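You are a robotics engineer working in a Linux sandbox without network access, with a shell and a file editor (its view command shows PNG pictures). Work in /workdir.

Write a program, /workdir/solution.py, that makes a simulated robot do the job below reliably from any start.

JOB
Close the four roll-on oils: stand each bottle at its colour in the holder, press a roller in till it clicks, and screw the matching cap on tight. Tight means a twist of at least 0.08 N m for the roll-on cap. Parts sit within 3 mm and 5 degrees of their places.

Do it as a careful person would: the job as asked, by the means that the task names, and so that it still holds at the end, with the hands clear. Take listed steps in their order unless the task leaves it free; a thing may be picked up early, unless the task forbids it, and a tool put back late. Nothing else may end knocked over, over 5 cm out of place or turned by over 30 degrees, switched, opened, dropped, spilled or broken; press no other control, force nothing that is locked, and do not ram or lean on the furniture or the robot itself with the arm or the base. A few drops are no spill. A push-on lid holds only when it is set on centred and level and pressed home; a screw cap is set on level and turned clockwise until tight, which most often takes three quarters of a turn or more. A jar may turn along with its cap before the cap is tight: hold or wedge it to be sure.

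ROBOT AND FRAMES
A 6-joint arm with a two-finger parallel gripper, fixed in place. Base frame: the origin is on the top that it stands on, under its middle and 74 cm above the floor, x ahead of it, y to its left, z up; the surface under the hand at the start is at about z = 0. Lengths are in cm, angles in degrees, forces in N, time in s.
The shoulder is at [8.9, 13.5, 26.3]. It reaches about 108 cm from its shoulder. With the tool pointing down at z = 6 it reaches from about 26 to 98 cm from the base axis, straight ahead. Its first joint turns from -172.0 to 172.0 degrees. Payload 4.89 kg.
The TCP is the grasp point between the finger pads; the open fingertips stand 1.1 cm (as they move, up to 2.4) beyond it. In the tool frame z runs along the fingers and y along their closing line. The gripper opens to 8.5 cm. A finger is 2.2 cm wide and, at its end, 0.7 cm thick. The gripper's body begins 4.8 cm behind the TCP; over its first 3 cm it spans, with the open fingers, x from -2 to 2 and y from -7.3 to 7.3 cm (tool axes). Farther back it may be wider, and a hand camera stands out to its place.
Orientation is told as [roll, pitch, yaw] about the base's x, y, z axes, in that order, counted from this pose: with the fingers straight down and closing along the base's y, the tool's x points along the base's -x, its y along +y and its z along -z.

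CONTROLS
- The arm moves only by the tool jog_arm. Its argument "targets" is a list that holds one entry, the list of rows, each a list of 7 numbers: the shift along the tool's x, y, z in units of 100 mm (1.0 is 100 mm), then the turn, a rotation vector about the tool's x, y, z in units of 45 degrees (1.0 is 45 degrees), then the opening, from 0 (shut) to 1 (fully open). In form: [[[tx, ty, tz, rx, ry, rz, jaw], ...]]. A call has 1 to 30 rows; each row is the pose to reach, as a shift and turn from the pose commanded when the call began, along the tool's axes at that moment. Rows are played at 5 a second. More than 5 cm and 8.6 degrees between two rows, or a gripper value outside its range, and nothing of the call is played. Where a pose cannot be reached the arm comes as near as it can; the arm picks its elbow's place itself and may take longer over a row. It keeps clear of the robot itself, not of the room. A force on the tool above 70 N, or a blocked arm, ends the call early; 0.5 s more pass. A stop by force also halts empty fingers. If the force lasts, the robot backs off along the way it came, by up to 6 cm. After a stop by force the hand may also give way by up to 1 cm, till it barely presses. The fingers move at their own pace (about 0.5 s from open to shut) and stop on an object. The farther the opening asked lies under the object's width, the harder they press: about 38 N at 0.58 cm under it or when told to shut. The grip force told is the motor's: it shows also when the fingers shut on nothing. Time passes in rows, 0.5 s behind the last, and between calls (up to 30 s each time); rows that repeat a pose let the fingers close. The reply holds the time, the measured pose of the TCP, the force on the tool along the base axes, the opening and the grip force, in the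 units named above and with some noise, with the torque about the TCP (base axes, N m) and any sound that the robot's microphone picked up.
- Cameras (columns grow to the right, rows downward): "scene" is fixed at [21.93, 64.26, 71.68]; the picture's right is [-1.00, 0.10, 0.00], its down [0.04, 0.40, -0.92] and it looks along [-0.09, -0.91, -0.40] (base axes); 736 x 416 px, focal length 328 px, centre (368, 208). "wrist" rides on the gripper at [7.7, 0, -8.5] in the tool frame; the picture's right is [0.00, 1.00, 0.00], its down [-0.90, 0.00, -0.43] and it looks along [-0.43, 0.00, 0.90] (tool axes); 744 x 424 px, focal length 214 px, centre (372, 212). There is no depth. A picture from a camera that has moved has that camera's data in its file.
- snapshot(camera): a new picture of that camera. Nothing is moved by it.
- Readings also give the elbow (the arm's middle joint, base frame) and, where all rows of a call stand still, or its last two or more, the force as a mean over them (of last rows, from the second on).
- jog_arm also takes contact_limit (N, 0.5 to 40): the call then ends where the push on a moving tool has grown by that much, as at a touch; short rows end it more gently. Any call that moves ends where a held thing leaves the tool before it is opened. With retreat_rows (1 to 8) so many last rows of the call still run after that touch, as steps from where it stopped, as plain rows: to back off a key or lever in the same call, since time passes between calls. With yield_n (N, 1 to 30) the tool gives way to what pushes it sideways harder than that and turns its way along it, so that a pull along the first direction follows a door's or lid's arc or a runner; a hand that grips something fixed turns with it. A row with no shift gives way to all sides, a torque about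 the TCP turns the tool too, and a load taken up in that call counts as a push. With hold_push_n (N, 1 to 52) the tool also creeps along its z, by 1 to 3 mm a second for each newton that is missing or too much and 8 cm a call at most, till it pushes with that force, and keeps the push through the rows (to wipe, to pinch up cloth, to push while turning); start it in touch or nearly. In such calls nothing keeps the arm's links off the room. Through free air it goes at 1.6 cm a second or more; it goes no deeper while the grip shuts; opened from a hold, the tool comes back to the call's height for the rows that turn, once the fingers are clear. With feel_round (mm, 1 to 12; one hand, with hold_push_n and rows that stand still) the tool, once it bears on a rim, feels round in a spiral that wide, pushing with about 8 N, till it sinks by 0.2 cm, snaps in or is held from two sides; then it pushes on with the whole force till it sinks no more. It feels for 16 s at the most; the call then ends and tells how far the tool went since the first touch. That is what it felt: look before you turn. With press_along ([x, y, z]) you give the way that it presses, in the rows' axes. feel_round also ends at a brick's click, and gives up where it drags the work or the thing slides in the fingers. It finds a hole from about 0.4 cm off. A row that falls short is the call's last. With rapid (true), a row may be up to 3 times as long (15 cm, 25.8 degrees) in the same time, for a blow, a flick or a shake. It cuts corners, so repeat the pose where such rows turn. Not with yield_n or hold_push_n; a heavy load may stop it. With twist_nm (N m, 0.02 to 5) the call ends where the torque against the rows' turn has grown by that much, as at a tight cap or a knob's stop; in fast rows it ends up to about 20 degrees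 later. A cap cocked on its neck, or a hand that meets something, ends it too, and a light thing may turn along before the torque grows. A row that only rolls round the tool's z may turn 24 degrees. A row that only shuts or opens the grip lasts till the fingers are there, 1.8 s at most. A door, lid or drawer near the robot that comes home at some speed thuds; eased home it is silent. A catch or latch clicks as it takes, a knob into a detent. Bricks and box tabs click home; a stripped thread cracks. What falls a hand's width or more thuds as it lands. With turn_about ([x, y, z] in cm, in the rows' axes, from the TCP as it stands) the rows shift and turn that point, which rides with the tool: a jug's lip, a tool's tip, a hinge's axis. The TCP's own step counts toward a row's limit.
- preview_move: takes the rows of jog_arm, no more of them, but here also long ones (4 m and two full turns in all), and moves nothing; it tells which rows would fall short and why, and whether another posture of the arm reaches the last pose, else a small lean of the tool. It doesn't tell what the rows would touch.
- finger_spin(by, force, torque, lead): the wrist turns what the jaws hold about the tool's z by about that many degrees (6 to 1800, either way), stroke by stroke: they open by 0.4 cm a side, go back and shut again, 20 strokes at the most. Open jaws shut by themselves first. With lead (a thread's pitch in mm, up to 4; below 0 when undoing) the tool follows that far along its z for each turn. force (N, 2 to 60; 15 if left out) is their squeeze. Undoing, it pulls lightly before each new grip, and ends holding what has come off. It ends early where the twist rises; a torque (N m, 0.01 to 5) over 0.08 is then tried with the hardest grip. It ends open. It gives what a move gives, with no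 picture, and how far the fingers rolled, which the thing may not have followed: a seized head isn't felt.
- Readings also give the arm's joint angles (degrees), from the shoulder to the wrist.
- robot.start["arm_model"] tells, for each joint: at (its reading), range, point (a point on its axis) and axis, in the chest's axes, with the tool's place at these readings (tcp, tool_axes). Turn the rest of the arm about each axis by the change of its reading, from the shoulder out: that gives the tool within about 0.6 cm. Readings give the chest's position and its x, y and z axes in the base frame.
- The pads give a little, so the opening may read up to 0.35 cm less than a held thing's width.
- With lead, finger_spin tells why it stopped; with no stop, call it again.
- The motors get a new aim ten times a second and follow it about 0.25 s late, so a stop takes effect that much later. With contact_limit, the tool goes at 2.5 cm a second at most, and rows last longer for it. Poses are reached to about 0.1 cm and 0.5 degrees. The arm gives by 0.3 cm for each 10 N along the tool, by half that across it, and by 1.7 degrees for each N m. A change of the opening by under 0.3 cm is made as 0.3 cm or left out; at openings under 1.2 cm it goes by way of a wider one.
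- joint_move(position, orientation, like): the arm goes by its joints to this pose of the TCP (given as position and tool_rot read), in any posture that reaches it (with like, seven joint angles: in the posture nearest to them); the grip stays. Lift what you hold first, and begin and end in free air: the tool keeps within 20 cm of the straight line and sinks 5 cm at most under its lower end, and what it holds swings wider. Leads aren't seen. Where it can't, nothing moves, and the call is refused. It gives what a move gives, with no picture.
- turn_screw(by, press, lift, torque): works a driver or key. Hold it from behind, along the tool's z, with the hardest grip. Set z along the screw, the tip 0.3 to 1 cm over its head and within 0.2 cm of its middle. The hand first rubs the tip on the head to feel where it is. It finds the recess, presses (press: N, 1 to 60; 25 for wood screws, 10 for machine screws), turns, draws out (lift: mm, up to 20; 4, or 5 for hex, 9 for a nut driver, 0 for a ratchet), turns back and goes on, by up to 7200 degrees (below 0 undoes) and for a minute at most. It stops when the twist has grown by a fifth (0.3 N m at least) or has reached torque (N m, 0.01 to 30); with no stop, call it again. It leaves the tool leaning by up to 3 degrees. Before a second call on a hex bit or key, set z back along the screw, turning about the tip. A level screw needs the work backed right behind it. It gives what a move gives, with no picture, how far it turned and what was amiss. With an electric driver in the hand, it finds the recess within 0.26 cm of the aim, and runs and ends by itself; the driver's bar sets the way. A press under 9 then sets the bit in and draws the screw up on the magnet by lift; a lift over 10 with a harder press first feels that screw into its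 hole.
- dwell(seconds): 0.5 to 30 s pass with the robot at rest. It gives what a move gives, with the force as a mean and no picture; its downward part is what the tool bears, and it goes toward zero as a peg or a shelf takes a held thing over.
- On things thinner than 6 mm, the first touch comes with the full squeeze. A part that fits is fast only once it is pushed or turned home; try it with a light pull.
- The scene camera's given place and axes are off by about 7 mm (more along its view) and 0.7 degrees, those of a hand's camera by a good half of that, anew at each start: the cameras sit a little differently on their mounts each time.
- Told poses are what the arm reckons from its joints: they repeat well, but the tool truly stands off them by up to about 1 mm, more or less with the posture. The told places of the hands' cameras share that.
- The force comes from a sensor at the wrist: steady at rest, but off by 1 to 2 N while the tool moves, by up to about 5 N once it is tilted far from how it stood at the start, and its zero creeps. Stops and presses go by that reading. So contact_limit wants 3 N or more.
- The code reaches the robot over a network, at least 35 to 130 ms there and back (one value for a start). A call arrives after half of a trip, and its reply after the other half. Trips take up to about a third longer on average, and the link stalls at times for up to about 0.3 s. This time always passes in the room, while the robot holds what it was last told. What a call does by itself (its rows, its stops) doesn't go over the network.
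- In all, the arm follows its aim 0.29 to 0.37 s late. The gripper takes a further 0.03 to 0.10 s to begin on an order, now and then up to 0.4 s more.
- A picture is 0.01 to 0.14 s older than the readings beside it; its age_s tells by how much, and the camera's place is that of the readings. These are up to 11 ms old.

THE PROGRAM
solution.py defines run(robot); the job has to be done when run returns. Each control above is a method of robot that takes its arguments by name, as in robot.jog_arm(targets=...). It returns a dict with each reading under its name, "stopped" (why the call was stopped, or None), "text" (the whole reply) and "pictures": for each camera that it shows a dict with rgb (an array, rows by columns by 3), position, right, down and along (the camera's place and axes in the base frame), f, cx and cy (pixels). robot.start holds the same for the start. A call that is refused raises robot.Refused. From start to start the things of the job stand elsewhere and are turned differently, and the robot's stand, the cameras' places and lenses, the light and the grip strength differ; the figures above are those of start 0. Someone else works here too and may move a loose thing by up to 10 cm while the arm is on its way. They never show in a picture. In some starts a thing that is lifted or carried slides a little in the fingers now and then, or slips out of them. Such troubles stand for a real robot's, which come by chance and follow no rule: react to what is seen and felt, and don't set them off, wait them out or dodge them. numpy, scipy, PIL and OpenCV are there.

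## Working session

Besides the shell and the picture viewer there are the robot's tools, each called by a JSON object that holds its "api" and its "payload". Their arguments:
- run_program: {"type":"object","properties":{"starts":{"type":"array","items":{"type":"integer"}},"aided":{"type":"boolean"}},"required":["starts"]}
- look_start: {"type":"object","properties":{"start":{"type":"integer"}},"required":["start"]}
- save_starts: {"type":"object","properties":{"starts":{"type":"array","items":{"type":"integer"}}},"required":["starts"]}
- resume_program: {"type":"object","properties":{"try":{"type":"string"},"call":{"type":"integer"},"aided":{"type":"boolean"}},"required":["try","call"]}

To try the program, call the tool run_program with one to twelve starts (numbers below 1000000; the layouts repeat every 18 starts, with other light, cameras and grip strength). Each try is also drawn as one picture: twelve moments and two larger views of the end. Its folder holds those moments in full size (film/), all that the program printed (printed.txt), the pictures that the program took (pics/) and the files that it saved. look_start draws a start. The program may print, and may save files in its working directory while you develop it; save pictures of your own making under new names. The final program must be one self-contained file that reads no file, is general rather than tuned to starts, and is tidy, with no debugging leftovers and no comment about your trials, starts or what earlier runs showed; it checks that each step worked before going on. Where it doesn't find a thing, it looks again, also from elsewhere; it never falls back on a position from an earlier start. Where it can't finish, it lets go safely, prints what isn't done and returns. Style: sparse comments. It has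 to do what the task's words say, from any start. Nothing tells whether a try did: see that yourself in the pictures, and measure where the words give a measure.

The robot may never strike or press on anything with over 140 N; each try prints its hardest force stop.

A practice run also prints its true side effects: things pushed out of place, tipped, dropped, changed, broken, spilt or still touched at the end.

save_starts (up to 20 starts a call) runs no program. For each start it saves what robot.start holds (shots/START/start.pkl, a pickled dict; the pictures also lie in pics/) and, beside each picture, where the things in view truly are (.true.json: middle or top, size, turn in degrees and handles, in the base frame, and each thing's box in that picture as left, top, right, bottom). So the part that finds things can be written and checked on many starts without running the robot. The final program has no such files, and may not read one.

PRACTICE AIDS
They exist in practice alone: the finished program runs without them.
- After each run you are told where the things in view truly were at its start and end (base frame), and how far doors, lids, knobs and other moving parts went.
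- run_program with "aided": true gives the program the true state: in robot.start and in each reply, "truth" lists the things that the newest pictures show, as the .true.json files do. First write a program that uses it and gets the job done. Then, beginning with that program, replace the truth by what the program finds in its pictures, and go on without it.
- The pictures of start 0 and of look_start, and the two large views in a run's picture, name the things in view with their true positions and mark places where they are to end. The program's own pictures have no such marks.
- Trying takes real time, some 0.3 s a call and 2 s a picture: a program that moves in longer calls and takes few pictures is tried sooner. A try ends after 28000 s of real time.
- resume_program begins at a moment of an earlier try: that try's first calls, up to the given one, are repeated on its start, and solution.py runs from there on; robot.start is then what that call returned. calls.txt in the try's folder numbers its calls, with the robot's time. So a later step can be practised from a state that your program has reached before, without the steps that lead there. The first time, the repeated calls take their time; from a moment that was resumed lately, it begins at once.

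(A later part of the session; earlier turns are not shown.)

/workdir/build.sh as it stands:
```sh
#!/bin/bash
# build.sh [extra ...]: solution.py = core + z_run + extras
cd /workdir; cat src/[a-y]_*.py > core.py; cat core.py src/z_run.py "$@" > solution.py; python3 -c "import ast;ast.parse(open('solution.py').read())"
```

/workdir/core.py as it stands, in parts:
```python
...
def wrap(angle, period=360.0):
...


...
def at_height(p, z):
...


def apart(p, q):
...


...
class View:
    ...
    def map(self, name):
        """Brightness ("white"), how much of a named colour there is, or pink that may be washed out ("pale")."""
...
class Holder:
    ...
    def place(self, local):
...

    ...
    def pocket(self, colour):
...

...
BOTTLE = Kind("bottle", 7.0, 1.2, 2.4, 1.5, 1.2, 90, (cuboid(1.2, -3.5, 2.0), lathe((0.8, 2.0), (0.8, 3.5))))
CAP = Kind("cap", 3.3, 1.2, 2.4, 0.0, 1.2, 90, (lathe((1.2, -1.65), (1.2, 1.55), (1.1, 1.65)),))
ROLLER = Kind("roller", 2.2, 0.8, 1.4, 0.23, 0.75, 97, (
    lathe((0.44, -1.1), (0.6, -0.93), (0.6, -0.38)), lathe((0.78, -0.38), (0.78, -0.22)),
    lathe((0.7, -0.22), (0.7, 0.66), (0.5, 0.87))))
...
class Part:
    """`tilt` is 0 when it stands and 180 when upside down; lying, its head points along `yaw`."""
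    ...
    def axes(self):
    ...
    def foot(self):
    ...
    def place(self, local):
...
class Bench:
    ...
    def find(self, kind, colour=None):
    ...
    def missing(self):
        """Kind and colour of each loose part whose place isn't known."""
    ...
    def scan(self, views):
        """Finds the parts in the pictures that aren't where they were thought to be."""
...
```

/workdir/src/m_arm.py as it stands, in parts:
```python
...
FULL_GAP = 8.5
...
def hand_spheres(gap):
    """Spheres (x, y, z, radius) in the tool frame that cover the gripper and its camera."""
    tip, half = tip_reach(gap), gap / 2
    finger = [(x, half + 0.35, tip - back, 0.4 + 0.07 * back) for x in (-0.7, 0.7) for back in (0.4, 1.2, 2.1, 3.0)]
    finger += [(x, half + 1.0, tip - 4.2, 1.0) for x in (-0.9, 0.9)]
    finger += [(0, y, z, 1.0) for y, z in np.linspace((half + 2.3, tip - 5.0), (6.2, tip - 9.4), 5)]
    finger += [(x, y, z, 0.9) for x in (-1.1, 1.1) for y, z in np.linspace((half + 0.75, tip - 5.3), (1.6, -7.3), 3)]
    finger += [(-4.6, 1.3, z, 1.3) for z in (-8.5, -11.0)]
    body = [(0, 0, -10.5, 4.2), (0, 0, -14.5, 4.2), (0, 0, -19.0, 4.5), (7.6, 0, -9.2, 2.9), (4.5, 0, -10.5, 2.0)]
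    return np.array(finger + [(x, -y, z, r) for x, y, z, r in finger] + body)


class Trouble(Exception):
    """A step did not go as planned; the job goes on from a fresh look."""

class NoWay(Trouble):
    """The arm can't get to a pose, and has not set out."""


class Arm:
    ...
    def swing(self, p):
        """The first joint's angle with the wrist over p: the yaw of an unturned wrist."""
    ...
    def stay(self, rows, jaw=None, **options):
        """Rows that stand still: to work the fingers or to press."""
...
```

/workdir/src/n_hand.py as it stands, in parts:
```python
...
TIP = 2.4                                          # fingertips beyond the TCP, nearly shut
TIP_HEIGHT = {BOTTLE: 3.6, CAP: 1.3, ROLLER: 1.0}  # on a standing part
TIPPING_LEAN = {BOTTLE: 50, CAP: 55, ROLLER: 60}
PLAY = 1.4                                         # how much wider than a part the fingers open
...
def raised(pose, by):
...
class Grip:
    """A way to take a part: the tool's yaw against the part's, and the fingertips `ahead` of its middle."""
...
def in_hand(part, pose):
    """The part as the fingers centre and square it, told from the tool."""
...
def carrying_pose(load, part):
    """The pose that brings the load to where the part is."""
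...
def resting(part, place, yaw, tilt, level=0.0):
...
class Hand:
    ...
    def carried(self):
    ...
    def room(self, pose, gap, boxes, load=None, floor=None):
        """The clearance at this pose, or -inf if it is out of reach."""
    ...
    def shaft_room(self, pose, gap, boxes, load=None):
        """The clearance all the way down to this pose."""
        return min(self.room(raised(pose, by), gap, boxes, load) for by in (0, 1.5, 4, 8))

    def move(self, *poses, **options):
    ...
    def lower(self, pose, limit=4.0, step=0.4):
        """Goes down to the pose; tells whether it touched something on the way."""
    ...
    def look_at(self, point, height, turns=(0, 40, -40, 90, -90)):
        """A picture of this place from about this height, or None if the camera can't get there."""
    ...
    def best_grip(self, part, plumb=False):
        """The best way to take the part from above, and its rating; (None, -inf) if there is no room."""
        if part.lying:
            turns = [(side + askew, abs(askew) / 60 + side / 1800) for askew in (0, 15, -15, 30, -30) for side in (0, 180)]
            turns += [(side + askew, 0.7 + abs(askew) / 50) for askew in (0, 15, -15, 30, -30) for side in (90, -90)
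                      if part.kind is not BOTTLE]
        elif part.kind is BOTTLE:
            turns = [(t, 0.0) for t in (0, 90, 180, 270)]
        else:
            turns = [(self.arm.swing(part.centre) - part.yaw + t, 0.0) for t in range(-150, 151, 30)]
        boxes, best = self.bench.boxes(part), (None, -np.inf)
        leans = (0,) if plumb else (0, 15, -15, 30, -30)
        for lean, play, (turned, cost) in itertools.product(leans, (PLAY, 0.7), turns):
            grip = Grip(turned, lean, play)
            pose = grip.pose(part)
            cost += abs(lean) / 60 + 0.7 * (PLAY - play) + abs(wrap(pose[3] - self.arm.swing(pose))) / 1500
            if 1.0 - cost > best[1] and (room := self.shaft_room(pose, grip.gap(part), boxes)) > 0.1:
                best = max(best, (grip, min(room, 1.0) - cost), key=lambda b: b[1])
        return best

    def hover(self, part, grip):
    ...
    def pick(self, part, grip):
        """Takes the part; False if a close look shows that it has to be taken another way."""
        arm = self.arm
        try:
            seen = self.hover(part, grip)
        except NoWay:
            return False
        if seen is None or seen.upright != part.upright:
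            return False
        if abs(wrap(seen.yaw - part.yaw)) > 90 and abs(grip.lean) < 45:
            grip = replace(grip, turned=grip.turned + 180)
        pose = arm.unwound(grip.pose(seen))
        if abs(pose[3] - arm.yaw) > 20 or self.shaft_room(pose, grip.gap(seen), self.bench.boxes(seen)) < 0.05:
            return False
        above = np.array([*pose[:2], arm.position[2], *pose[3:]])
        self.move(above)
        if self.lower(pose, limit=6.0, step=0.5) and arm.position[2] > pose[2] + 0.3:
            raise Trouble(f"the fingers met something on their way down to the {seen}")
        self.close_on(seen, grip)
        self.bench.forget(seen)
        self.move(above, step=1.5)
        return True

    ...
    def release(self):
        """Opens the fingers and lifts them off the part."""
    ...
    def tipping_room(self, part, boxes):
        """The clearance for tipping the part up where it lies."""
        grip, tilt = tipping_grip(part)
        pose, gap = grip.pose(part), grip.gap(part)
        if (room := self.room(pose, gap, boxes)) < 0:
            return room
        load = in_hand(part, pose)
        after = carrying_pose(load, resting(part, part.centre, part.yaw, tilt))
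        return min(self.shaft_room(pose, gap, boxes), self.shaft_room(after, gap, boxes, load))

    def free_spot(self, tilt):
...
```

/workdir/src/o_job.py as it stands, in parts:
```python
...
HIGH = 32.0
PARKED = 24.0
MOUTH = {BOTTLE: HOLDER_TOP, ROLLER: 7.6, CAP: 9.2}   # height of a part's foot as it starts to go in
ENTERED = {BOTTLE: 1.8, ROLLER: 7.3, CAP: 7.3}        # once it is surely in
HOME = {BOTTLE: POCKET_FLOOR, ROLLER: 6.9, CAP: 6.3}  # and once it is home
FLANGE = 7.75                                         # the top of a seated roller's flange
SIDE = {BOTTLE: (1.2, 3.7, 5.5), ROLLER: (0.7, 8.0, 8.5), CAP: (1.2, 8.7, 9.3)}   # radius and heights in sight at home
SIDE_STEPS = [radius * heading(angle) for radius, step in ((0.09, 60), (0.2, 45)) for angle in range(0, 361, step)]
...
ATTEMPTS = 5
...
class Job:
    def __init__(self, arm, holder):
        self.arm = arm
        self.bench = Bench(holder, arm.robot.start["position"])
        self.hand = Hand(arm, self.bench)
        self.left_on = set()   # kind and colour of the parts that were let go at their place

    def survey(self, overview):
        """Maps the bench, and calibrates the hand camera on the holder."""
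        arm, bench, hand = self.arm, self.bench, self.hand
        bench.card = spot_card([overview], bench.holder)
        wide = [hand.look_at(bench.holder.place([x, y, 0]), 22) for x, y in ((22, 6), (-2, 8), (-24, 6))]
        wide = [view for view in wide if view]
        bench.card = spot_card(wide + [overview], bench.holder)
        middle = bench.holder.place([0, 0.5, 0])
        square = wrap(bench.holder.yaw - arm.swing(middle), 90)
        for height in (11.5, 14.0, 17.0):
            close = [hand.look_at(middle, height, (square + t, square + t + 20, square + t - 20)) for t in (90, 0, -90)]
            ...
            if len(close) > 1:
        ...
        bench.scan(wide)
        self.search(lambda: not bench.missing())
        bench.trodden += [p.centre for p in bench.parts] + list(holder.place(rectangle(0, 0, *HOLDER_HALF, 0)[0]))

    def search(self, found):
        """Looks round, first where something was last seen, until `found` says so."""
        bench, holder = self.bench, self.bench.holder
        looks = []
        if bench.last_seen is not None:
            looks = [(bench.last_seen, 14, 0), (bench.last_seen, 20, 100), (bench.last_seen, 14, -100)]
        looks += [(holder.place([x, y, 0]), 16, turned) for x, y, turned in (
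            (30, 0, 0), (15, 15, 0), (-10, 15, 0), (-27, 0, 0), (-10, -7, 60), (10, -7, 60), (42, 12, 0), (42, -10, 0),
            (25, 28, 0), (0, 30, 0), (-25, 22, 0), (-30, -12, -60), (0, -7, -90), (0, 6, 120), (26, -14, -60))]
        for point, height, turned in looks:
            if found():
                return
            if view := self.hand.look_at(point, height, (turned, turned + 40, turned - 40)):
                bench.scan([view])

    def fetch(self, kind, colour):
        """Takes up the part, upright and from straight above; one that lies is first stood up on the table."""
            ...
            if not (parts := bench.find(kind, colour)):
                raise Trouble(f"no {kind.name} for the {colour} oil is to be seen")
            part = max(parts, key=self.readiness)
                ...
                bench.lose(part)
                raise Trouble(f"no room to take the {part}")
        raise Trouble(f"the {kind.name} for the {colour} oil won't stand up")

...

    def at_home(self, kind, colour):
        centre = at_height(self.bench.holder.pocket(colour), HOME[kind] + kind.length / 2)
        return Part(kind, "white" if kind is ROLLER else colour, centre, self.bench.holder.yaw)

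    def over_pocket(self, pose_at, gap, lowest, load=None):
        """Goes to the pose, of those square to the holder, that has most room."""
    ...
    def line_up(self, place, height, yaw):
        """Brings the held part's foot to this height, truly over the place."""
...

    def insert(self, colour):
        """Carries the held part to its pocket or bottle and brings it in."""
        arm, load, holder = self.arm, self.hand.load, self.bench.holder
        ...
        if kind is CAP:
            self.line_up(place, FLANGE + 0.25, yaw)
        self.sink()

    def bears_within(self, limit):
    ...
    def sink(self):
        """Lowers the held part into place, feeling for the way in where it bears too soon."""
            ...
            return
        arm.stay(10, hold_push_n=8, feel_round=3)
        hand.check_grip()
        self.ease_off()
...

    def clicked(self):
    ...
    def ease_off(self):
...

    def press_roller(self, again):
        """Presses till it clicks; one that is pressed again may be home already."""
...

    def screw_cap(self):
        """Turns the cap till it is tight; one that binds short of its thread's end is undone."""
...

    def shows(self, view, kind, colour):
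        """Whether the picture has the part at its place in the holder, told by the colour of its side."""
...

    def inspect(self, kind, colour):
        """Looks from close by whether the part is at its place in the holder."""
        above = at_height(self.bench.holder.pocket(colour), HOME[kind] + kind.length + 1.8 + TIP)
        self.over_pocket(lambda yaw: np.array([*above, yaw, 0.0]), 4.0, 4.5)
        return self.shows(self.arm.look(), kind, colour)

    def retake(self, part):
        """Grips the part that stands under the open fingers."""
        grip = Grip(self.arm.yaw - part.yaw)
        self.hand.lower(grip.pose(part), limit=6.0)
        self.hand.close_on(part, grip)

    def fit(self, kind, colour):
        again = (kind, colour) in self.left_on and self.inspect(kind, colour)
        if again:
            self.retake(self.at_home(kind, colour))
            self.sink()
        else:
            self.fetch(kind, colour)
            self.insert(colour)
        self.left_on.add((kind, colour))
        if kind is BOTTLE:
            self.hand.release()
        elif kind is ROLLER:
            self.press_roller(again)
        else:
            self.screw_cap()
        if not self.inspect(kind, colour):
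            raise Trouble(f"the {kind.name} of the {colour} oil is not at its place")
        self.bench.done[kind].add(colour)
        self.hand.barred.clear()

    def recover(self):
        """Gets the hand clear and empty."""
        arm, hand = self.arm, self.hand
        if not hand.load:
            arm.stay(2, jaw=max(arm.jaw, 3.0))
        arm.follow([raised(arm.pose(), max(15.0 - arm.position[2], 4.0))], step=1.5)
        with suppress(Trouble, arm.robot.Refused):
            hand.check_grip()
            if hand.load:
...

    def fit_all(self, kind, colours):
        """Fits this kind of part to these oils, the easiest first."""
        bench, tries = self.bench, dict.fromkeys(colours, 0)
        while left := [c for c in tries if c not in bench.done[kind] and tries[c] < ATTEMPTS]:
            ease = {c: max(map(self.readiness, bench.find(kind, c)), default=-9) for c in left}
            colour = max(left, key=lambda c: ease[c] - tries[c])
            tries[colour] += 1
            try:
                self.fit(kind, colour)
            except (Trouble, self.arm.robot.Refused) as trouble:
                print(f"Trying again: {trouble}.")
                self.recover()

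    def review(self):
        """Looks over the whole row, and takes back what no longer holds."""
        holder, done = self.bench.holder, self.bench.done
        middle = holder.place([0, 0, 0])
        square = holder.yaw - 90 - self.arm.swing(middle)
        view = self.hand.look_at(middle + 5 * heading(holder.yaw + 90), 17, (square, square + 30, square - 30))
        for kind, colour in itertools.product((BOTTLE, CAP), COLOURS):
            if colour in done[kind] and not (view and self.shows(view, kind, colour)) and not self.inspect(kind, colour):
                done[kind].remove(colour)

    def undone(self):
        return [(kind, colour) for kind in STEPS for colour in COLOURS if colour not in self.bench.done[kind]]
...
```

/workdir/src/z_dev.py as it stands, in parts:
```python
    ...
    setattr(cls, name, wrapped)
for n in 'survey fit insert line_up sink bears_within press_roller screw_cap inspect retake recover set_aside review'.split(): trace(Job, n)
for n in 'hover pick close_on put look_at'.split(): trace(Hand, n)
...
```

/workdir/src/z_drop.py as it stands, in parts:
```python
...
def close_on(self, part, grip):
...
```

View /workdir/tmp/a.png

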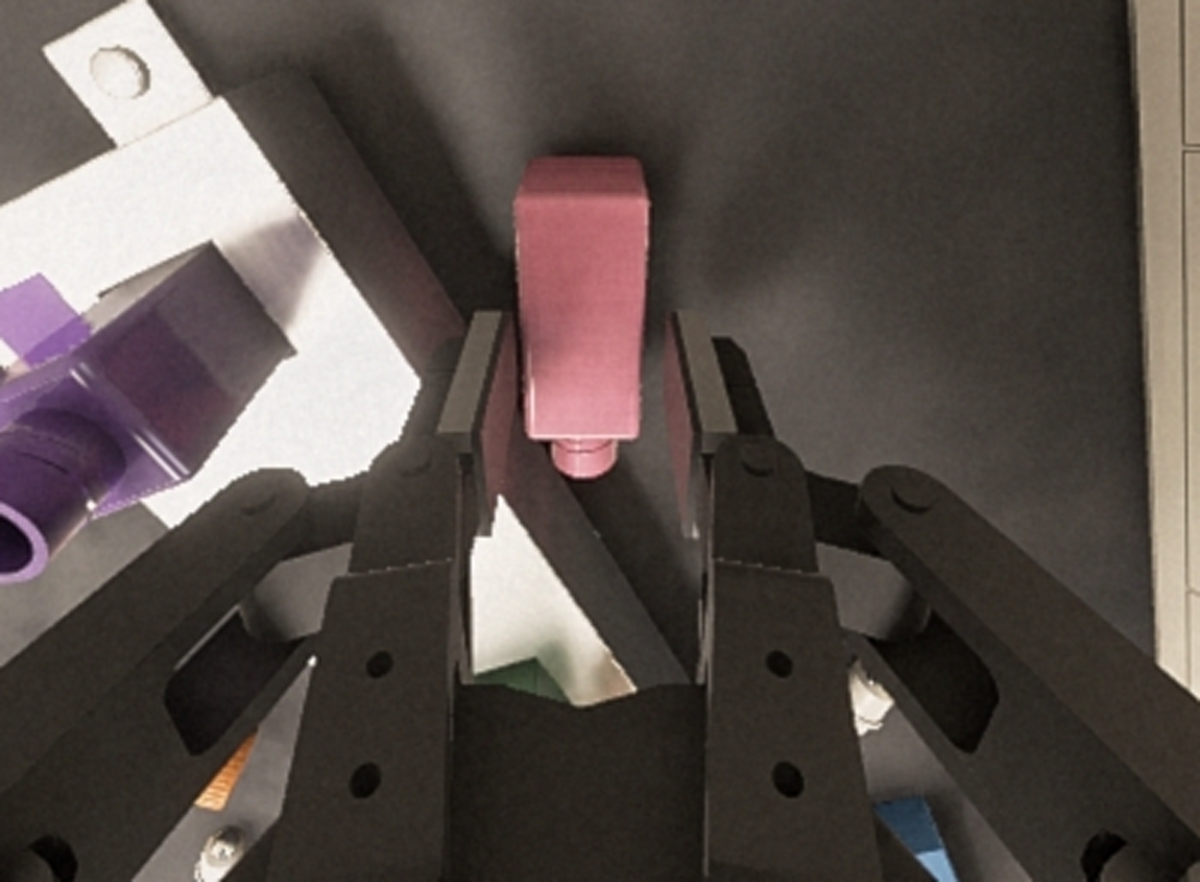

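```bash
cd /workdir && python3 - <<'EOF'
def sub(fn, a, b):
    s=open(fn).read(); assert s.count(a)==1, (fn,a,s.count(a)); open(fn,'w').write(s.replace(a,b))
f='src/m_arm.py'
sub(f,'''    finger += [(x, half + 1.0, tip - 4.2, 1.0) for x in (-0.9, 0.9)]
''','''    finger += [(x, half + 0.85 + 1.2 * s, tip - 0.95 - 3.4 * s, 0.48 + 0.4 * s)
               for x in (-0.3, 0.3) for s in (0, 0.2, 0.45, 0.7)]
    finger += [(x, half + 1.0, tip - 4.2, 1.0) for x in (-0.9, 0.9)]
''')
sub(f,'''class NoWay(Trouble):''','''class Hopeless(Trouble):
    """Trying again at once would not help."""


class NoWay(Trouble):''')
f='src/n_hand.py'
sub(f,'BOTTLE: 3.6, CAP','BOTTLE: 3.2, CAP')
sub(f,'''            turns = [(side + askew, abs(askew) / 60 + side / 1800) for askew in (0, 15, -15, 30, -30) for side in (0, 180)]
            turns += [(side + askew, 0.7 + abs(askew) / 50) for askew in (0, 15, -15, 30, -30) for side in (90, -90)
                      if part.kind is not BOTTLE]
''','''            turns = [(side + askew, cost + abs(askew) / 60) for askew in (0, 15, -15, 30, -30)
                     for side, cost in ((0, 0.0), (180, 0.1), (90, 0.7), (-90, 0.7))]
''')
sub(f,'''        leans = (0,) if plumb else (0, 15, -15, 30, -30)
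        for lean, play, (turned, cost) in itertools.product(leans, (PLAY, 0.7), turns):
            grip = Grip(turned, lean, play)
            pose = grip.pose(part)
            cost += abs(lean) / 60 + 0.7 * (PLAY - play) + abs(wrap(pose[3] - self.arm.swing(pose))) / 1500
            if 1.0 - cost > best[1] and (room := self.shaft_room(pose, grip.gap(part), boxes)) > 0.1:
                best = max(best, (grip, min(room, 1.0) - cost), key=lambda b: b[1])
        return best
''','''        leans, shifts = ((0,), (0,)) if plumb else ((0, 15, -15, 30, -30), (0, 1, -1))
        for shift, lean, play, (turned, cost) in itertools.product(shifts, leans, (PLAY, 0.7), turns):
            roomy = part.kind is BOTTLE and part.lying and abs(wrap(turned, 180)) < 45
            grip = Grip(turned, lean, play, shift * (1.7 if roomy else 0.55))
            pose, gap = grip.pose(part), grip.gap(part)
            cost += abs(lean) / 60 + 0.7 * (PLAY - play) + 0.35 * abs(shift)
            cost += abs(wrap(pose[3] - self.arm.swing(pose))) / 1500
            if gap <= FULL_GAP and 1.0 - cost > best[1] and (room := self.shaft_room(pose, gap, boxes)) > 0.1:
                best = max(best, (grip, min(room, 1.0) - cost), key=lambda b: b[1])
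        return best
''')
sub(f,'''        return min(self.room(raised(pose, by), gap, boxes, load) for by in (0, 1.5, 4, 8))
''','''        if (least := self.room(pose, gap, boxes, load)) < 0:
            return least
        return min(least, *(self.room(raised(pose, by), gap, boxes, load) for by in (1.5, 4, 8)))
''')
sub(f,'''            raise Trouble(f"the fingers met something on their way down to the {seen}")''','''            self.barred.append(pose)
            raise Trouble(f"the hand met something on its way down to the {seen}")''')
sub(f,'''        if (room := self.room(pose, gap, boxes)) < 0:
            return room
        load = in_hand(part, pose)
        after = carrying_pose(load, resting(part, part.centre, part.yaw, tilt))
        return min(self.shaft_room(pose, gap, boxes), self.shaft_room(after, gap, boxes, load))
''','''        if (room := self.shaft_room(pose, gap, boxes)) < 0:
            return room
        load = in_hand(part, pose)
        after = carrying_pose(load, resting(part, part.centre, part.yaw, tilt))
        return min(room, self.shaft_room(after, gap, boxes, load))
''')
f='src/o_job.py'
sub(f,'''        self.left_on = set()   # kind and colour of the parts that were let go at their place
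''','''        self.unseen = []   # what the last whole search did not find
''')
sub(f,'''        self.search(lambda: not bench.missing())
        bench.trodden''','''        self.find_missing()
        bench.trodden''')
sub(f,'''        bench, holder = self.bench, self.bench.holder
        looks = []
        if bench.last_seen is not None:
            looks = [(bench.last_seen, 14, 0), (bench.last_seen, 20, 100), (bench.last_seen, 14, -100)]
        looks += [(holder.place([x, y, 0]), 16, turned) for x, y, turned in (
            (30, 0, 0), (15, 15, 0), (-10, 15, 0), (-27, 0, 0), (-10, -7, 60), (10, -7, 60), (42, 12, 0), (42, -10, 0),
            (25, 28, 0), (0, 30, 0), (-25, 22, 0), (-30, -12, -60), (0, -7, -90), (0, 6, 120), (26, -14, -60))]
        for point, height, turned in looks:
            if found():
                return
            if view := self.hand.look_at(point, height, (turned, turned + 40, turned - 40)):
                bench.scan([view])
''','''        bench, last = self.bench, self.bench.last_seen
        looks = [(bench.holder.place([x, y, 0]), 16, turned) for x, y, turned in LOOKOUTS]
        if last is not None:
            looks.sort(key=lambda look: apart(look[0], last))
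            looks = [(last, 14, 0), (last, 20, 100), (last, 14, -100), *looks]
        for look in looks:
            if found():
                return
            self.scan_from(*look)

    def scan_from(self, point, height, turned):
        if view := self.hand.look_at(point, height, (turned, turned + 40, turned - 40)):
            self.bench.scan([view])

    def find_missing(self):
        """Searches until each loose part has a known place, as any of them may be in the hand's way."""
        self.search(lambda: len(self.bench.missing()) <= len(self.unseen))
        self.unseen = self.bench.missing()
''')
sub(f,'''raise Trouble(f"no {kind.name} for''','''raise Hopeless(f"no {kind.name} for''')
sub(f,'''raise Trouble(f"no room to take''','''raise Hopeless(f"no room to take''')
sub(f,'''    def at_home(self, kind, colour):
        centre = at_height(self.bench.holder.pocket(colour), HOME[kind] + kind.length / 2)
        return Part(kind, "white" if kind is ROLLER else colour, centre, self.bench.holder.yaw)

''','')
sub(f,'''        arm.stay(10, hold_push_n=8, feel_round=3)
''','''        if hand.carried().foot[2] > MOUTH[kind] + 0.5:
            raise Trouble(f"the {hand.load} bears too soon; it may have slid in the fingers")
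        arm.stay(10, hold_push_n=8, feel_round=3)
''')
s=open(f).read()
a=s.index('    def press_roller'); b=s.index('    def screw_cap')
s=s[:a]+'''    def stand_bottle(self, colour):
        self.hand.release()
        if not self.inspect(BOTTLE, colour):
            raise Trouble(f"the {colour} bottle is not in its pocket")

    def press_roller(self):
        for force in (28, 40):
            if not self.clicked():
                self.arm.stay(8, hold_push_n=force)
        self.ease_off()
        if not self.clicked():
            raise Trouble("the roller did not click")
        self.hand.release()

'''+s[b:]
a=s.index('    def inspect'); b=s.index('    def recover')
s=s[:a]+'''    def inspect(self, kind, colour):
        """Looks from close by whether the part is at its place in the holder."""
        above = at_height(self.bench.holder.pocket(colour), LOOKING_HEIGHT)
        self.over_pocket(lambda yaw: np.array([*above, yaw, 0.0]), 4.0, 4.5)
        return self.shows(self.arm.look(), kind, colour)

    def found_at_place(self, kind, colour):
        """The part, if it is seen and felt to stand loosely at its place in the holder."""
        arm, holder = self.arm, self.bench.holder
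        if not self.inspect(kind, colour):
            return None
        above = arm.pose()
        arm.stay(4, jaw=0.0)
        touched = self.hand.lower(arm.pose(at_height(above, HOME[kind] + kind.length - 0.25 + TIP)), 3.0, 0.2)
        centre = at_height(holder.pocket(colour), arm.position[2] - TIP - kind.length / 2)
        self.hand.move(above, step=1.5)
        return Part(kind, "white" if kind is ROLLER else colour, centre, holder.yaw) if touched else None

    def retake(self, part):
        """Grips the part under the hand, first from the other two sides to square it."""
        arm, hand = self.arm, self.hand
        facing = arm.yaw - wrap(arm.yaw - part.yaw, 90)
        for yaw in (facing + np.copysign(90, arm.swing(part.centre) - facing), facing):
            if hand.load:
                hand.release()
            grip = Grip(yaw - part.yaw)
            arm.jaw = grip.gap(part)
            hand.move(arm.pose(at_height(part.centre, LOOKING_HEIGHT)))
            hand.move(np.array([*at_height(part.centre, LOOKING_HEIGHT), yaw, 0.0]))
            hand.lower(grip.pose(part), limit=6.0)
            hand.close_on(part, grip)

    def fit(self, kind, colour, found=None):
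        if found:
            self.retake(found)
        else:
            self.fetch(kind, colour)
            self.bring(colour)
        self.sink()
        if kind is BOTTLE:
            self.stand_bottle(colour)
        elif kind is ROLLER:
            self.press_roller()
        else:
            self.screw_cap()
        self.bench.done[kind].add(colour)
        self.hand.barred.clear()

'''+s[b:]
a=s.index('    def fit_all'); b=s.index('    def review')
s=s[:a]+'''    def fit_all(self, kind, colours):
        """Fits this kind of part to these oils, the easiest first."""
        bench, failures, mishap = self.bench, dict.fromkeys(colours, 0), None
        while left := [c for c in colours if c not in bench.done[kind] and failures[c] < ATTEMPTS]:
            colour = mishap[0] if mishap else left[0]
            try:
                found = self.found_at_place(kind, colour) if mishap else None
                if not found:
                    if mishap:
                        self.scan_from(mishap[1], 16, 0)
                    self.find_missing()
                    colour = max(left, key=lambda c: self.ease(kind, c) - failures[c])
                self.fit(kind, colour, found)
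                mishap = None
            except (Trouble, self.arm.robot.Refused) as trouble:
                print(f"Trying again: {trouble}.")
                failures[colour] += ATTEMPTS / 2 if isinstance(trouble, Hopeless) else 1
                mishap = (colour, self.arm.position - 6 * self.arm.axes[:, 2]) if failures[colour] < ATTEMPTS else None
                self.recover()

    def ease(self, kind, colour):
        return max(map(self.readiness, self.bench.find(kind, colour)), default=-9)

'''+s[b:]
s=s.replace('''    def insert(self, colour):
        """Carries the held part to its pocket or bottle and brings it in."""''','''    def bring(self, colour):
        """Carries the held part to just over its pocket or bottle."""''')
s=s.replace('''            self.line_up(place, FLANGE + 0.25, yaw)
        self.sink()
''','''            self.line_up(place, FLANGE + 0.25, yaw)
''')
s=s.replace('''PARKED = 24.0
''','''PARKED = 24.0
LOOKING_HEIGHT = 13.8
# x and y in the holder's frame, and the hand's turn
LOOKOUTS = ((30, 0, 0), (15, 15, 0), (-10, 15, 0), (-27, 0, 0), (-10, -7, 60), (10, -7, 60), (42, 12, 0), (42, -10, 0),
            (25, 28, 0), (0, 30, 0), (-25, 22, 0), (-30, -12, -60), (0, -7, -90), (0, 6, 120), (26, -14, -60))
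''')
open(f,'w').write(s)
sub('src/z_dev.py',"'survey fit insert line_up sink bears_within press_roller screw_cap inspect retake recover set_aside review'","'survey fit bring line_up sink bears_within press_roller screw_cap inspect found_at_place retake recover set_aside review'")
EOF
./build.sh src/z_dev.py src/z_drop.py; cat t12.py; cat layouts.py | head -30
```

```text
from layouts import *
class R: pass
for st in range(18):
    if st==9: continue
    T,h,s=layout(st)
    if st==4: h.x+=6.2
    r=R(); r.start=s; arm=Arm(r); job=Job(arm,h); b=job.bench; hand=job.hand
    L=[t for t in T if 'leaf' in t['name']]
    if L: b.card=(at_height(L[0]['centre'],0)+turn([0,0,L[0]['yaw']])@[0,-9.65,0],wrap(L[0]['yaw']-180))
    else: b.card=spot_card([arm.view(s),View(s['pictures']['scene'],np.zeros(6))],h)
    for t in T:
        if t['name'] in KIND:
            k=KIND[t['name']]; b.parts.append(Part(k,COLOURS[len(b.find(k))%4] if k is not ROLLER else 'white',np.array(t['centre'],float),t['yaw'],t['tilt']))
        elif 'leaf' not in t['name']: b.block=(*t['centre'][:2],t['yaw'],5.5,5.5,1.8)
    b.trodden += [p.centre for p in b.parts] + list(h.place(rectangle(0, 0, *HOLDER_HALF, 0)[0]))
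    o=['%.1f'%hand.best_grip(p,True)[1] for p in b.find(BOTTLE)]
    for p in b.find(BOTTLE): b.forget(p)
    b.done[BOTTLE]=set(COLOURS); b.done[ROLLER]=set(COLOURS[:3])
    t0=time.time()
    for p in b.parts:
        rs=[]
        for y in range(0,180,15):
            p.yaw=y; rs.append(hand.best_grip(p)[1])
        if min(rs)<-0.3: o.append('\n     %s %s %s'%(p.kind.name,p.centre,np.round(rs,1)))
    t1=time.time()
    for k in (ROLLER,CAP):
      for sgn in (1,-1):
        p=replace(b.find(k)[0],yaw=0,tilt=k.lying_tilt); arm.position=p.centre; hand.load=in_hand(p,Grip(0 if sgn>0 else 180).pose(p))
        try: arm.gap=k.width; q=hand.free_spot(k.lying_tilt); pl,y=q.centre,q.yaw; o.append('| %s %.0f'%(pl[:2].round(),wrap(y-arm.swing(pl))))
        except Trouble as e: o.append(str(e))
    print(st,'card' if b.card else 'NOCARD',*o,'t %.1f %.1f'%(t1-t0,time.time()-t1))
from dev import *
import json,glob
def layout(st):
    T={}
    for f in sorted(glob.glob(f'shots/{st}/pics/*.true.json')):
        d=json.load(open(f)); L=d.get('things',d)
        for t in L: T[(t['name'],tuple(t['centre']))]=t
    for f in glob.glob(f'runs/003_start{st}/shots.pkl'):
        for t in pickle.load(open(f,'rb'))['things']:
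            if not any(k[0]==t['name'] and apart(k[1],t['centre'])<6 for k in T): T[(t['name'],tuple(t['centre']))]=t
    s=pickle.load(open(f'shots/{st}/start.pkl','rb'))
    r,h=max([spot_holder(View(s['pictures'][c],np.zeros(6))) for c in('wrist','scene')],key=lambda c:c[0])
    return list(T.values()),h,s
if __name__=='__main__':
    ims=[]
    for st in range(18):
        if st==9: continue
        T,h,s=layout(st); k=3
        im=np.full((330,330,3),40,np.uint8); P=lambda p:(int((p[0]+5)*k),int((25-p[1])*k))
        def box(x,y,yaw,a,b,c):
            pts=[P(np.array([x,y,0])+turn([0,0,yaw])@[i*a,j*b,0]) for i,j in((1,1),(1,-1),(-1,-1),(-1,1))]; cv2.polylines(im,[np.array(pts)],True,c,1)
        box(*STAND[:5],(120,120,120))
        if h: box(h.x,h.y,h.yaw,12.5,3.5,(255,255,255))
        for t in T:
            c=t['centre']
            if t['name'] in KIND: cv2.circle(im,P(c),4 if 'roller' not in t['name'] else 2,{'roll-on bottle':(0,0,255),'roll-on cap':(0,255,0),'roller fitment':(255,255,255)}[t['name']],-1)
            elif 'leaf' in t['name']: box(c[0],c[1],t['yaw'],21,9.6,(0,255,255))
            else: box(c[0],c[1],t['yaw'],t['size'][0]/2,t['size'][1]/2,(255,128,0))
        cv2.drawMarker(im,P(s['position']),(255,0,255),0,8); cv2.putText(im,str(st),(300,20),0,.5,(255,255,0),1)
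        cv2.rectangle(im,(0,0),(329,329),(90,90,90)); ims.append(im)
```

```bash
cd /workdir && time python3 t12.py 2>&1 | cut -c1-170
```

```text
0 card 1.0 1.0 1.0 1.0 | [ 66. -20.] 0 | [ 63. -14.] -50 | [ 66. -20.] 0 | [ 66. -17.] -50 t 1.8 0.7
1 card 1.0 1.0 0.9 1.0 | [ 64. -29.] 0 | [ 61. -35.] 50 | [ 61. -23.] 0 | [ 61. -23.] -50 t 2.3 0.5
2 card 1.0 1.0 1.0 1.0 | [ 59. -13.] 0 | [ 62. -16.] 25 | [50. -7.] 0 | [ 50. -10.] 25 t 2.7 0.4
3 card 1.0 1.0 1.0 1.0 
     roller [ 18.2 -32.5   0.7] [ 0.6  0.3  0.1 -0.3 -0.6 -0.4 -0.1 -0.4 -0.6 -0.3  0.1  0.3] | [ 59. -41.] 50 | [ 59. -41.] 50 | [ 53. -41.] 50 | [ 53. -41.] 50 t 2.7 0.
4 card 1.0 1.0 1.0 0.9 | [ 26. -23.] -50 | [ 26. -23.] -50 | [ 26. -23.] -50 | [ 26. -23.] -50 t 2.3 1.2
5 card 1.0 1.0 1.0 1.0 
     roller [ 60.9 -18.3   0.7] [-0.  -0.3 -0.5 -0.2  0.2  0.4  0.6  0.4  0.2 -0.3 -0.5 -0.3] | [58.  0.] 0 | [61.  0.] -25 | [52.  6.] 0 | [52.  6.] 25 t 2.7 0.5
6 card 1.0 1.0 1.0 1.0 | [55. -6.] 50 | [55. -6.] 50 | [58. -9.] 25 | [58. -9.] 25 t 1.9 0.8
7 card 1.0 1.0 1.0 1.0 | [ 68. -13.] -25 | [ 68. -13.] -25 | [ 65. -13.] 0 | [50. -4.] 25 t 2.3 0.4
8 card 1.0 1.0 0.9 1.0 
     roller [ 55.8 -35.1   0.7] [ 0.1 -0.  -0.3  0.1  0.4  0.7  0.8  0.6  0.4  0.1 -0.3 -0. ] 
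     roller [ 34.3 -25.9   0.7] [ 0.1 -0.2 -0.3 -0.1 -0.1 -0.3 -0.5  0.   0.3  0.5  0.4  0.3] | [43.  7.] -25 | [43.  7.] -25 | [43.  7.] -25 | [43.  7.] -25 t 3.0 1.0
10 card 1.0 1.0 1.0 1.0 | [ 56. -11.] 50 | [ 56. -11.] 50 | [ 56. -11.] 50 | [ 56. -11.] 50 t 2.1 0.7
11 card 1.0 1.0 1.0 1.0 
     roller [ 40.4 -32.9   0.7] [-0.   0.1  0.3  0.5  0.3  0.  -0.1 -0.6 -0.4 -0.2 -0.2 -0.2] | [ 67. -20.] 25 | [ 67. -20.] 25 | [ 70. -17.] -50 | [ 70. -17.] -50 t 2.6 
12 card 1.0 1.0 1.0 1.0 
     roller [ 35.3 -23.2   0.7] [ 0.1  0.1  0.4  0.5  0.1 -0.2 -0.6 -0.2  0.   0.3  0.3  0.1] | [ 51. -11.] 50 | [ 51. -11.] 50 | [ 45. -11.] 50 | [ 45. -11.] 50 t 2.8 1.
13 card 1.0 1.0 1.0 1.0 | [ 35. -62.] -50 | [ 35. -62.] -50 | [ 35. -62.] -50 | [ 35. -62.] -50 t 1.8 0.8
14 card 1.0 1.0 1.0 1.0 
     roller [ 49.8 -28.7   0.7] [-0.3 -0.6 -0.8 -0.6 -0.2  0.   0.3  0.  -0.2 -0.6 -0.8 -0.6] | [62. -3.] 0 | [62. -3.] 25 | [50.  0.] 0 | [50. -3.] 25 t 3.1 0.4
15 card 1.0 1.0 1.0 1.0 | [ 68. -17.] 0 | [35. -8.] -50 | [ 68. -17.] 0 | [41. -5.] -50 t 1.4 0.6
16 card 1.0 1.0 1.0 1.0 
     roller [ 32.3 -18.6   0.7] [ 0.  -0.2 -0.4  0.1  0.3  0.6  0.7  0.4  0.1 -0.3 -0.3 -0.1] 
     roller [ 52.5 -17.4   0.7] [ 0.  -0.2 -0.4 -0.1  0.3  0.5  0.7  0.5  0.2 -0.1 -0.4 -0.2] | [52.  4.] 0 | [52.  4.] 25 | [52.  4.] 0 | [52.  4.] 25 t 2.7 0.5
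17 card 1.0 1.0 1.0 1.0 
     roller [ 15.2 -41.8   0.7] [ 0.4  0.5  0.3 -0.1 -0.4 -0.6 -0.5 -0.2 -0.5 -0.1  0.1  0.4] 
     roller [ 16.7 -37.7   0.7] [-0.1 -0.4 -0.6 -0.4 -0.5 -0.6 -0.7 -0.2 -0.1 -0.   0.4  0.3] | [ 34. -68.] -50 | [ 34. -68.] -50 | [ 34. -68.] -50 | [ 34. -68.] -50 t 3.
real	0m57.346s
user	0m57.048s
sys	0m0.424s
```

{"api": "run_program", "payload": {"starts": [2,6,7], "aided": true}}

```text
start 2: the program ran to its end; ended at 1436 s after 787 calls; force stops 1, the hardest at 84 N; side effects: none; picture: runs/016_start2/film.png
truly, at the start (base frame, cm): roll-on bottle middle [75.3, -23.3, 3.5], turned 169.0 degrees; roll-on bottle middle [64.5, -35.1, 3.5], turned -87.0 degrees; roll-on bottle middle [57.9, -12.6, 3.5], turned 103.0 degrees; roll-on bottle middle [82.5, -35.4, 3.5], turned 60.0 degrees; roller fitment middle [55.5, -34.5, 0.7], turned 97.0 degrees; roll-on cap middle [27.4, -21.8, 1.2], turned 70.0 degrees; roller fitment middle [17.5, -35.0, 0.7], turned -25.0 degrees; roll-on cap middle [66.8, -25.9, 1.7], turned 154.0 degrees; roller fitment middle [45.4, -34.9, 0.7], turned -163.0 degrees; roll-on cap middle [41.5, -16.8, 1.2], turned -128.0 degrees; roller fitment middle [35.8, -19.3, 0.7], turned -20.0 degrees; roll-on cap middle [53.5, -20.2, 1.2], turned -151.0 degrees
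truly, at the end (base frame, cm): roll-on bottle middle [59.3, -29.0, 4.1], turned 91.0 degrees; roll-on bottle middle [53.1, -29.0, 4.1], turned -90.0 degrees; roll-on bottle middle [46.9, -29.0, 4.1], turned 2.0 degrees; roll-on bottle middle [40.7, -29.0, 4.1], turned 2.0 degrees; roll-on cap middle [59.3, -29.0, 7.9], turned -48.0 degrees; roll-on cap middle [53.1, -29.0, 7.9], turned -105.0 degrees; roll-on cap middle [46.9, -29.0, 7.9], turned -102.0 degrees; roll-on cap middle [40.7, -29.0, 7.9], turned 80.0 degrees; roll-on leaflet middle [47.3, -55.8, 13.3], turned 178.0 degrees; roller block middle [25.5, -32.0, 0.9], turned 180.0 degrees
drop roller[49.98 -7.57 3.60] y-28 t0 r0.85
Trying again: the roller slipped out of the fingers.
drop roller[50.04 -7.55 10.56] y-27 t-0 r0.95
Trying again: the roller slipped out of the fingers.
drop roller[53.01 -10.46 8.58] y-4 t-0 r0.91
Trying again: the roller slipped out of the fingers.
drop roller[47.12 -29.11 9.26] y-90 t-0 r0.96
Trying again: the roller slipped out of the fingers.
Trying again: the roller did not click.
Trying again: the arm did not get there (it fell short).
Trying again: the roller did not click.
Trying again: the fingers shut to 2.6 cm instead of on the roller.
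Trying again: the fingers shut to 2.5 cm instead of on the roller.
Trying again: the fingers shut to 2.5 cm instead of on the roller.
Trying again: the fingers shut to 2.5 cm instead of on the roller.
All four oils are closed.
END time 1436.4 cpu 22 calls 787 pics 82

start 6: the program ran to its end; ended at 1400 s after 835 calls; force stops 0; side effects: none; picture: runs/016_start6/film.png
truly, at the start (base frame, cm): roll-on bottle middle [74.7, -27.8, 3.5], turned -22.0 degrees; roll-on bottle middle [64.1, -31.5, 3.5], turned -21.0 degrees; roll-on bottle middle [73.1, -20.7, 3.5], turned -123.0 degrees; roll-on bottle middle [88.7, -29.6, 3.5], turned 156.0 degrees; roller fitment middle [63.5, -7.8, 0.7], turned 72.0 degrees; roll-on cap middle [36.3, -11.1, 1.2], turned -141.0 degrees; roller fitment middle [43.9, -7.0, 0.7], turned 21.0 degrees; roll-on cap middle [65.4, -15.2, 1.2], turned -154.0 degrees; roller fitment middle [44.1, -32.1, 0.7], turned -113.0 degrees; roll-on cap middle [40.2, -16.4, 1.2], turned 13.0 degrees; roller fitment middle [40.8, -35.8, 0.7], turned 2.0 degrees; roll-on cap middle [50.9, -11.6, 1.2], turned 36.0 degrees; roller block middle [30.5, -27.0, 0.9], turned 180.0 degrees
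truly, at the end (base frame, cm): roll-on bottle middle [64.3, -24.0, 4.1], turned -89.0 degrees; roll-on bottle middle [58.1, -24.0, 4.1], turned -90.0 degrees; roll-on bottle middle [51.9, -24.0, 4.1], turned -179.0 degrees; roll-on bottle middle [45.7, -24.0, 4.1], turned 90.0 degrees; roll-on cap middle [64.3, -24.0, 7.9], turned -73.0 degrees; roller fitment middle [45.7, -24.0, 8.0], turned 110.0 degrees; roll-on cap middle [58.1, -24.0, 7.9], turned -86.0 degrees; roll-on cap middle [51.9, -24.0, 7.9], turned -40.0 degrees; roll-on cap middle [47.7, -20.9, 4.7], turned 152.0 degrees; roll-on leaflet middle [52.3, -50.9, 13.3], turned 178.0 degrees; roller block middle [30.5, -27.0, 0.9], turned 180.0 degrees
drop pink bottle[64.26 -31.45 14.52] y-22 t0 r0.91
Trying again: the pink bottle slipped out of the fingers.
drop roller[54.93 -5.52 8.57] y1 t-0 r0.86
Trying again: the roller slipped out of the fingers.
drop orange cap[45.81 -24.03 14.80] y-90 t-0 r0.97
Trying again: the orange cap slipped out of the fingers.
drop pink cap[62.31 -10.44 8.73] y-9 t90 r0.87
Trying again: the pink cap slipped out of the fingers.
Trying again: no cap for the orange oil is to be seen.
Trying again: no cap for the orange oil is to be seen.
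Trying again: no cap for the orange oil is to be seen.
Trying again: no cap for the orange oil is to be seen.
Not done: screw the orange cap on.
END time 1400.1 cpu 20 calls 835 pics 146

start 7: the program ran to its end; ended at 2275 s after 1464 calls; force stops 0; side effects: none; picture: runs/016_start7/film.png
truly, at the start (base frame, cm): roll-on bottle middle [76.2, -15.1, 3.5], turned -159.0 degrees; roll-on bottle middle [60.7, -36.5, 3.5], turned 74.0 degrees; roll-on bottle middle [69.6, -34.8, 3.5], turned 173.0 degrees; roll-on bottle middle [84.6, -18.9, 3.5], turned -41.0 degrees; roller fitment middle [35.9, -37.4, 0.7], turned -31.0 degrees; roll-on cap middle [41.0, -11.6, 1.2], turned -37.0 degrees; roller fitment middle [15.9, -28.0, 0.7], turned 163.0 degrees; roll-on cap middle [58.5, -21.0, 1.2], turned 32.0 degrees; roller fitment middle [43.0, -36.5, 0.7], turned -115.0 degrees; roll-on cap middle [50.5, -20.8, 1.2], turned -174.0 degrees; roller fitment middle [21.2, -20.2, 0.7], turned -77.0 degrees; roll-on cap middle [56.3, -12.0, 1.2], turned -13.0 degrees
truly, at the end (base frame, cm): roll-on bottle middle [59.3, -29.0, 4.1], turned 90.0 degrees; roll-on bottle middle [53.4, -22.1, 1.2], turned -125.0 degrees; roll-on bottle middle [46.9, -29.0, 4.1], turned 92.0 degrees; roll-on bottle middle [40.7, -29.0, 4.1], turned -88.0 degrees; roll-on cap middle [59.3, -29.0, 7.9], turned -107.0 degrees; roll-on cap middle [58.3, -20.6, 1.1], turned 120.0 degrees; roll-on cap middle [46.9, -29.0, 7.9], turned -122.0 degrees; roller fitment middle [50.0, -19.5, 1.1], turned 154.0 degrees; roll-on cap middle [40.7, -29.0, 7.9], turned -72.0 degrees; roll-on leaflet middle [48.6, -53.3, 13.3], turned 174.0 degrees; roller block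 middle [25.5, -32.0, 0.9], turned 180.0 degrees
drop roller[53.10 -29.07 9.22] y-90 t-0 r0.99
Trying again: the roller slipped out of the fingers.
Trying again: the roller did not click.
Trying again: the roller did not click.
Trying again: the roller for the pink oil won't stand up.
Trying again: the roller for the pink oil won't stand up.
Trying again: no roller for the pink oil is to be seen.
drop purple cap[44.24 -7.38 8.66] y-57 t34 r0.72
Trying again: the purple cap slipped out of the fingers.
drop purple cap[49.04 -10.94 8.75] y-256 t90 r0.93
Trying again: the purple cap slipped out of the fingers.
drop green cap[62.02 -10.48 8.66] y-24 t90 r0.95
Trying again: the green cap slipped out of the fingers.
Trying again: no room to take the roller.
Trying again: the roller did not click.
Trying again: nothing bears the roller.
Trying again: nothing bears the roller.
Not done: stand the pink bottle in the holder.
Not done: press a roller into the pink bottle.
Not done: screw the pink cap on.
END time 2274.5 cpu 44 calls 1464 pics 308
```

```bash
cd /workdir && n=$(grep -n "DROPPED roller\[47" runs/016_start2/trace.txt | cut -d: -f1); sed -n "$((n-4)),$((n+100))p" runs/016_start2/trace.txt | cut -c1-230
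```

```text
    = True
  > bring green
    > line_up [46.97 -29.06 0.00] 7.85 -89.94
      #323 jog_arm {} [47.12, -29.14, 11.55] [0.1, 1.2, 9.5] 0.46 None ['mean force: [0.1, 1.24, 6.87]', 'heard: snap']
      DROPPED roller[47.12 -29.11 9.26] y-90 t-0 r0.96
  !! 323 Trouble('the roller slipped out of the fingers')
> recover
> found_at_place roller green
  > inspect roller green
    #328 look 
    = True
  #330 jog_arm {'contact_limit': 3.0} [46.98, -29.06, 11.57] [0.1, 0.6, 0.7] 0.0 stopped in row 13: the force on the tool changed by as much as was ask []
  = roller[46.97 -29.06 8.07] y0 t0 r0.00 TRUE-est [-0.07 0.06 -0.07] tilt 0
> fit roller green roller[46.97 -29.06 8.07] y0 t0 r0.00
  > retake roller[46.97 -29.06 8.07] y0 t0 r0.00
    > close_on roller[46.97 -29.06 8.07] y0 t0 r0.00 Grip(-0,0,1.4)
      gap 1.33 force 28.7 load roller[0.03 0.00 2.31] y0 t-0 r0.00
    > close_on roller[46.97 -29.06 8.07] y0 t0 r0.00 Grip(-90,0,1.4)
      gap 1.33 force 27.1 load roller[0.05 -0.00 2.32] y0 t0 r0.00
  > sink
    > bears_within 7.30
      #342 jog_arm {'contact_limit': 4.0} [46.98, -29.12, 10.39] [0.0, 0.9, 1.1] 1.33 stopped in row 2: the force on the tool changed by as much as was aske []
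      = True
      foot [46.97 -29.07 6.97] lean -0.10
  > press_roller
    #343 jog_arm {'hold_push_n': 28} [47.02, -29.18, 10.12] [-2.4, 3.6, 26.9] 1.33 None ['mean force: [-1.95, 3.14, 22.85]']
    #344 jog_arm {'hold_push_n': 40} [47.02, -29.22, 10.09] [-5.1, 6.4, 40.7] 1.33 None ['mean force: [-4.4, 6.06, 38.74]']
    #345 jog_arm {'hold_push_n': 1.5} [46.95, -29.15, 10.15] [0.1, 0.7, 1.7] 1.33 None ['mean force: [-0.42, 1.31, 7.57]']
  !! 345 Trouble('the roller did not click')
> recover
  > set_aside
    > put roller[47.06 -19.56 1.10] y-43 t0 r0.00
      #348 jog_arm {} [47.37, -19.79, 8.35] [-3.1, 4.6, -4.1] 1.56 stopped in row 11: the force on the tool passed its limit at 84 N (the ['stops so far: 1, the hardest at 84 N']
  #349 jog_arm {'contact_limit': 3.0} [47.7, -19.89, 8.35] [0.9, 1.2, 1.2] 1.56 stopped in row 5: the force on the tool changed by as much as was aske ['stops so far: 1, the hardest at 84 N']
> found_at_place roller green
  > inspect roller green
    #354 look 
    = False
> look_at [46.94 -29.15 16.15] 16 (0, 40, -40)
  #357 look 
> fit roller purple None
  > pick roller[50.92 -18.59 1.10] y0 t0 r0.58 Grip(-38,0,1.4)
    > hover roller[50.92 -18.59 1.10] y0 t0 r0.58 Grip(-38,0,1.4)
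  !! 359 Trouble('the arm did not get there (it fell short)')
> recover
> found_at_place roller purple
  > inspect roller purple
    #364 look 
    = False
> look_at [51.19 -18.67 13.92] 16 (0, 40, -40)
  #367 look 
> fit roller purple None
  > pick roller[50.92 -18.59 1.10] y0 t0 r0.58 Grip(-38,0,1.4)
    > hover roller[50.92 -18.59 1.10] y0 t0 r0.58 Grip(-38,0,1.4)
      #370 look 
      = roller[51.05 -19.65 1.10] y0 t0 r0.63 TRUE-est [-0.15 0.05 0.10] tilt 90
    > close_on roller[51.05 -19.65 1.10] y0 t0 r0.63 Grip(-38,0,1.4)
      gap 1.6 force 34.9 load roller[-0.08 -0.00 2.33] y0 t-0 r0.63
    = True
  > bring purple
    > line_up [59.37 -29.05 0.00] 7.85 -89.94
      foot [59.34 -29.10 7.90] lean 0.40
  > sink
    > bears_within 7.30
      #382 jog_arm {'contact_limit': 4.0} [59.37, -29.04, 10.59] [0.0, 0.4, 1.6] 1.6 stopped in row 5: the force on the tool changed by as much as was aske ['stops so far: 1, the hardest at 84 N']
      = True
      foot [59.34 -29.10 7.16] lean 0.40
  > press_roller
    #383 jog_arm {'hold_push_n': 28} [59.39, -29.11, 10.38] [-4.9, 3.6, 28.6] 1.56 None ['mean force: [-3.71, 2.98, 22.57]', 'stops so far: 1, the hardest at 84 N']
    #384 jog_arm {'hold_push_n': 40} [59.47, -29.19, 9.95] [-6.3, 3.5, 38.5] 1.56 None ['mean force: [-5.83, 3.46, 35.45]', 'heard: pop', 'stops so far: 1, the hardest at 84 N']
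    #385 jog_arm {'hold_push_n': 1.5} [59.38, -29.08, 10.03] [0.3, 0.4, 0.6] 1.56 None ['mean force: [-0.36, 0.69, 7.42]', 'stops so far: 1, the hardest at 84 N']
  !! 385 Trouble('the roller did not click')
> recover
  > set_aside
    > put roller[62.06 -19.55 1.10] y-32 t0 r0.63
> found_at_place roller purple
  > inspect roller purple
    #395 look 
    = False
> look_at [59.44 -29.12 16.03] 16 (0, 40, -40)
  #398 look 
> fit roller green None
  > pick roller[62.06 -19.55 1.10] y-32 t0 r0.63 Grip(30,0,1.4)
    > hover roller[62.06 -19.55 1.10] y-32 t0 r0.63 Grip(30,0,1.4)
      #401 look 
    = False
  > pick roller[65.38 -20.26 0.75] y180 t97 r0.91 Grip(0,15,1.4)
    > hover roller[65.38 -20.26 0.75] y180 t97 r0.91 Grip(0,15,1.4)
      #404 look 
      = roller[65.29 -20.27 0.75] y180 t97 r0.92 TRUE-est [-0.09 -0.03 0.05] tilt 97
    > close_on roller[65.29 -20.27 0.75] y180 t97 r0.92 Grip(0,15,1.4)
      gap 1.56 force 34.8 load roller[0.14 -0.00 2.14] y0 t82 r0.92
    = True
  > set_aside
    > put roller[53.05 -13.56 0.75] y-32 t97 r0.92
      #412 jog_arm {'contact_limit': 3.0} [53.66, -13.94, 2.74] [0.1, 1.2, 1.3] 1.56 stopped in row 10: the force on the tool changed by as much as was ask ['stops so far: 1, the hardest at 84 N']
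  > pick roller[53.05 -13.56 0.75] y-32 t97 r0.92 Grip(0,60,1.4)
    > hover roller[53.05 -13.56 0.75] y-32 t97 r0.92 Grip(0,60,1.4)
      #418 look 
      = roller[52.92 -13.78 0.75] y-30 t97 r0.86 TRUE-est [-0.02 -0.02 0.05] tilt 97
    > close_on roller[52.92 -13.78 0.75] y-30 t97 r0.86 Grip(0,60,1.4)
  !! 422 Trouble('the fingers shut to 2.6 cm instead of on the roller')
> recover
> found_at_place roller green
  > inspect roller green
```

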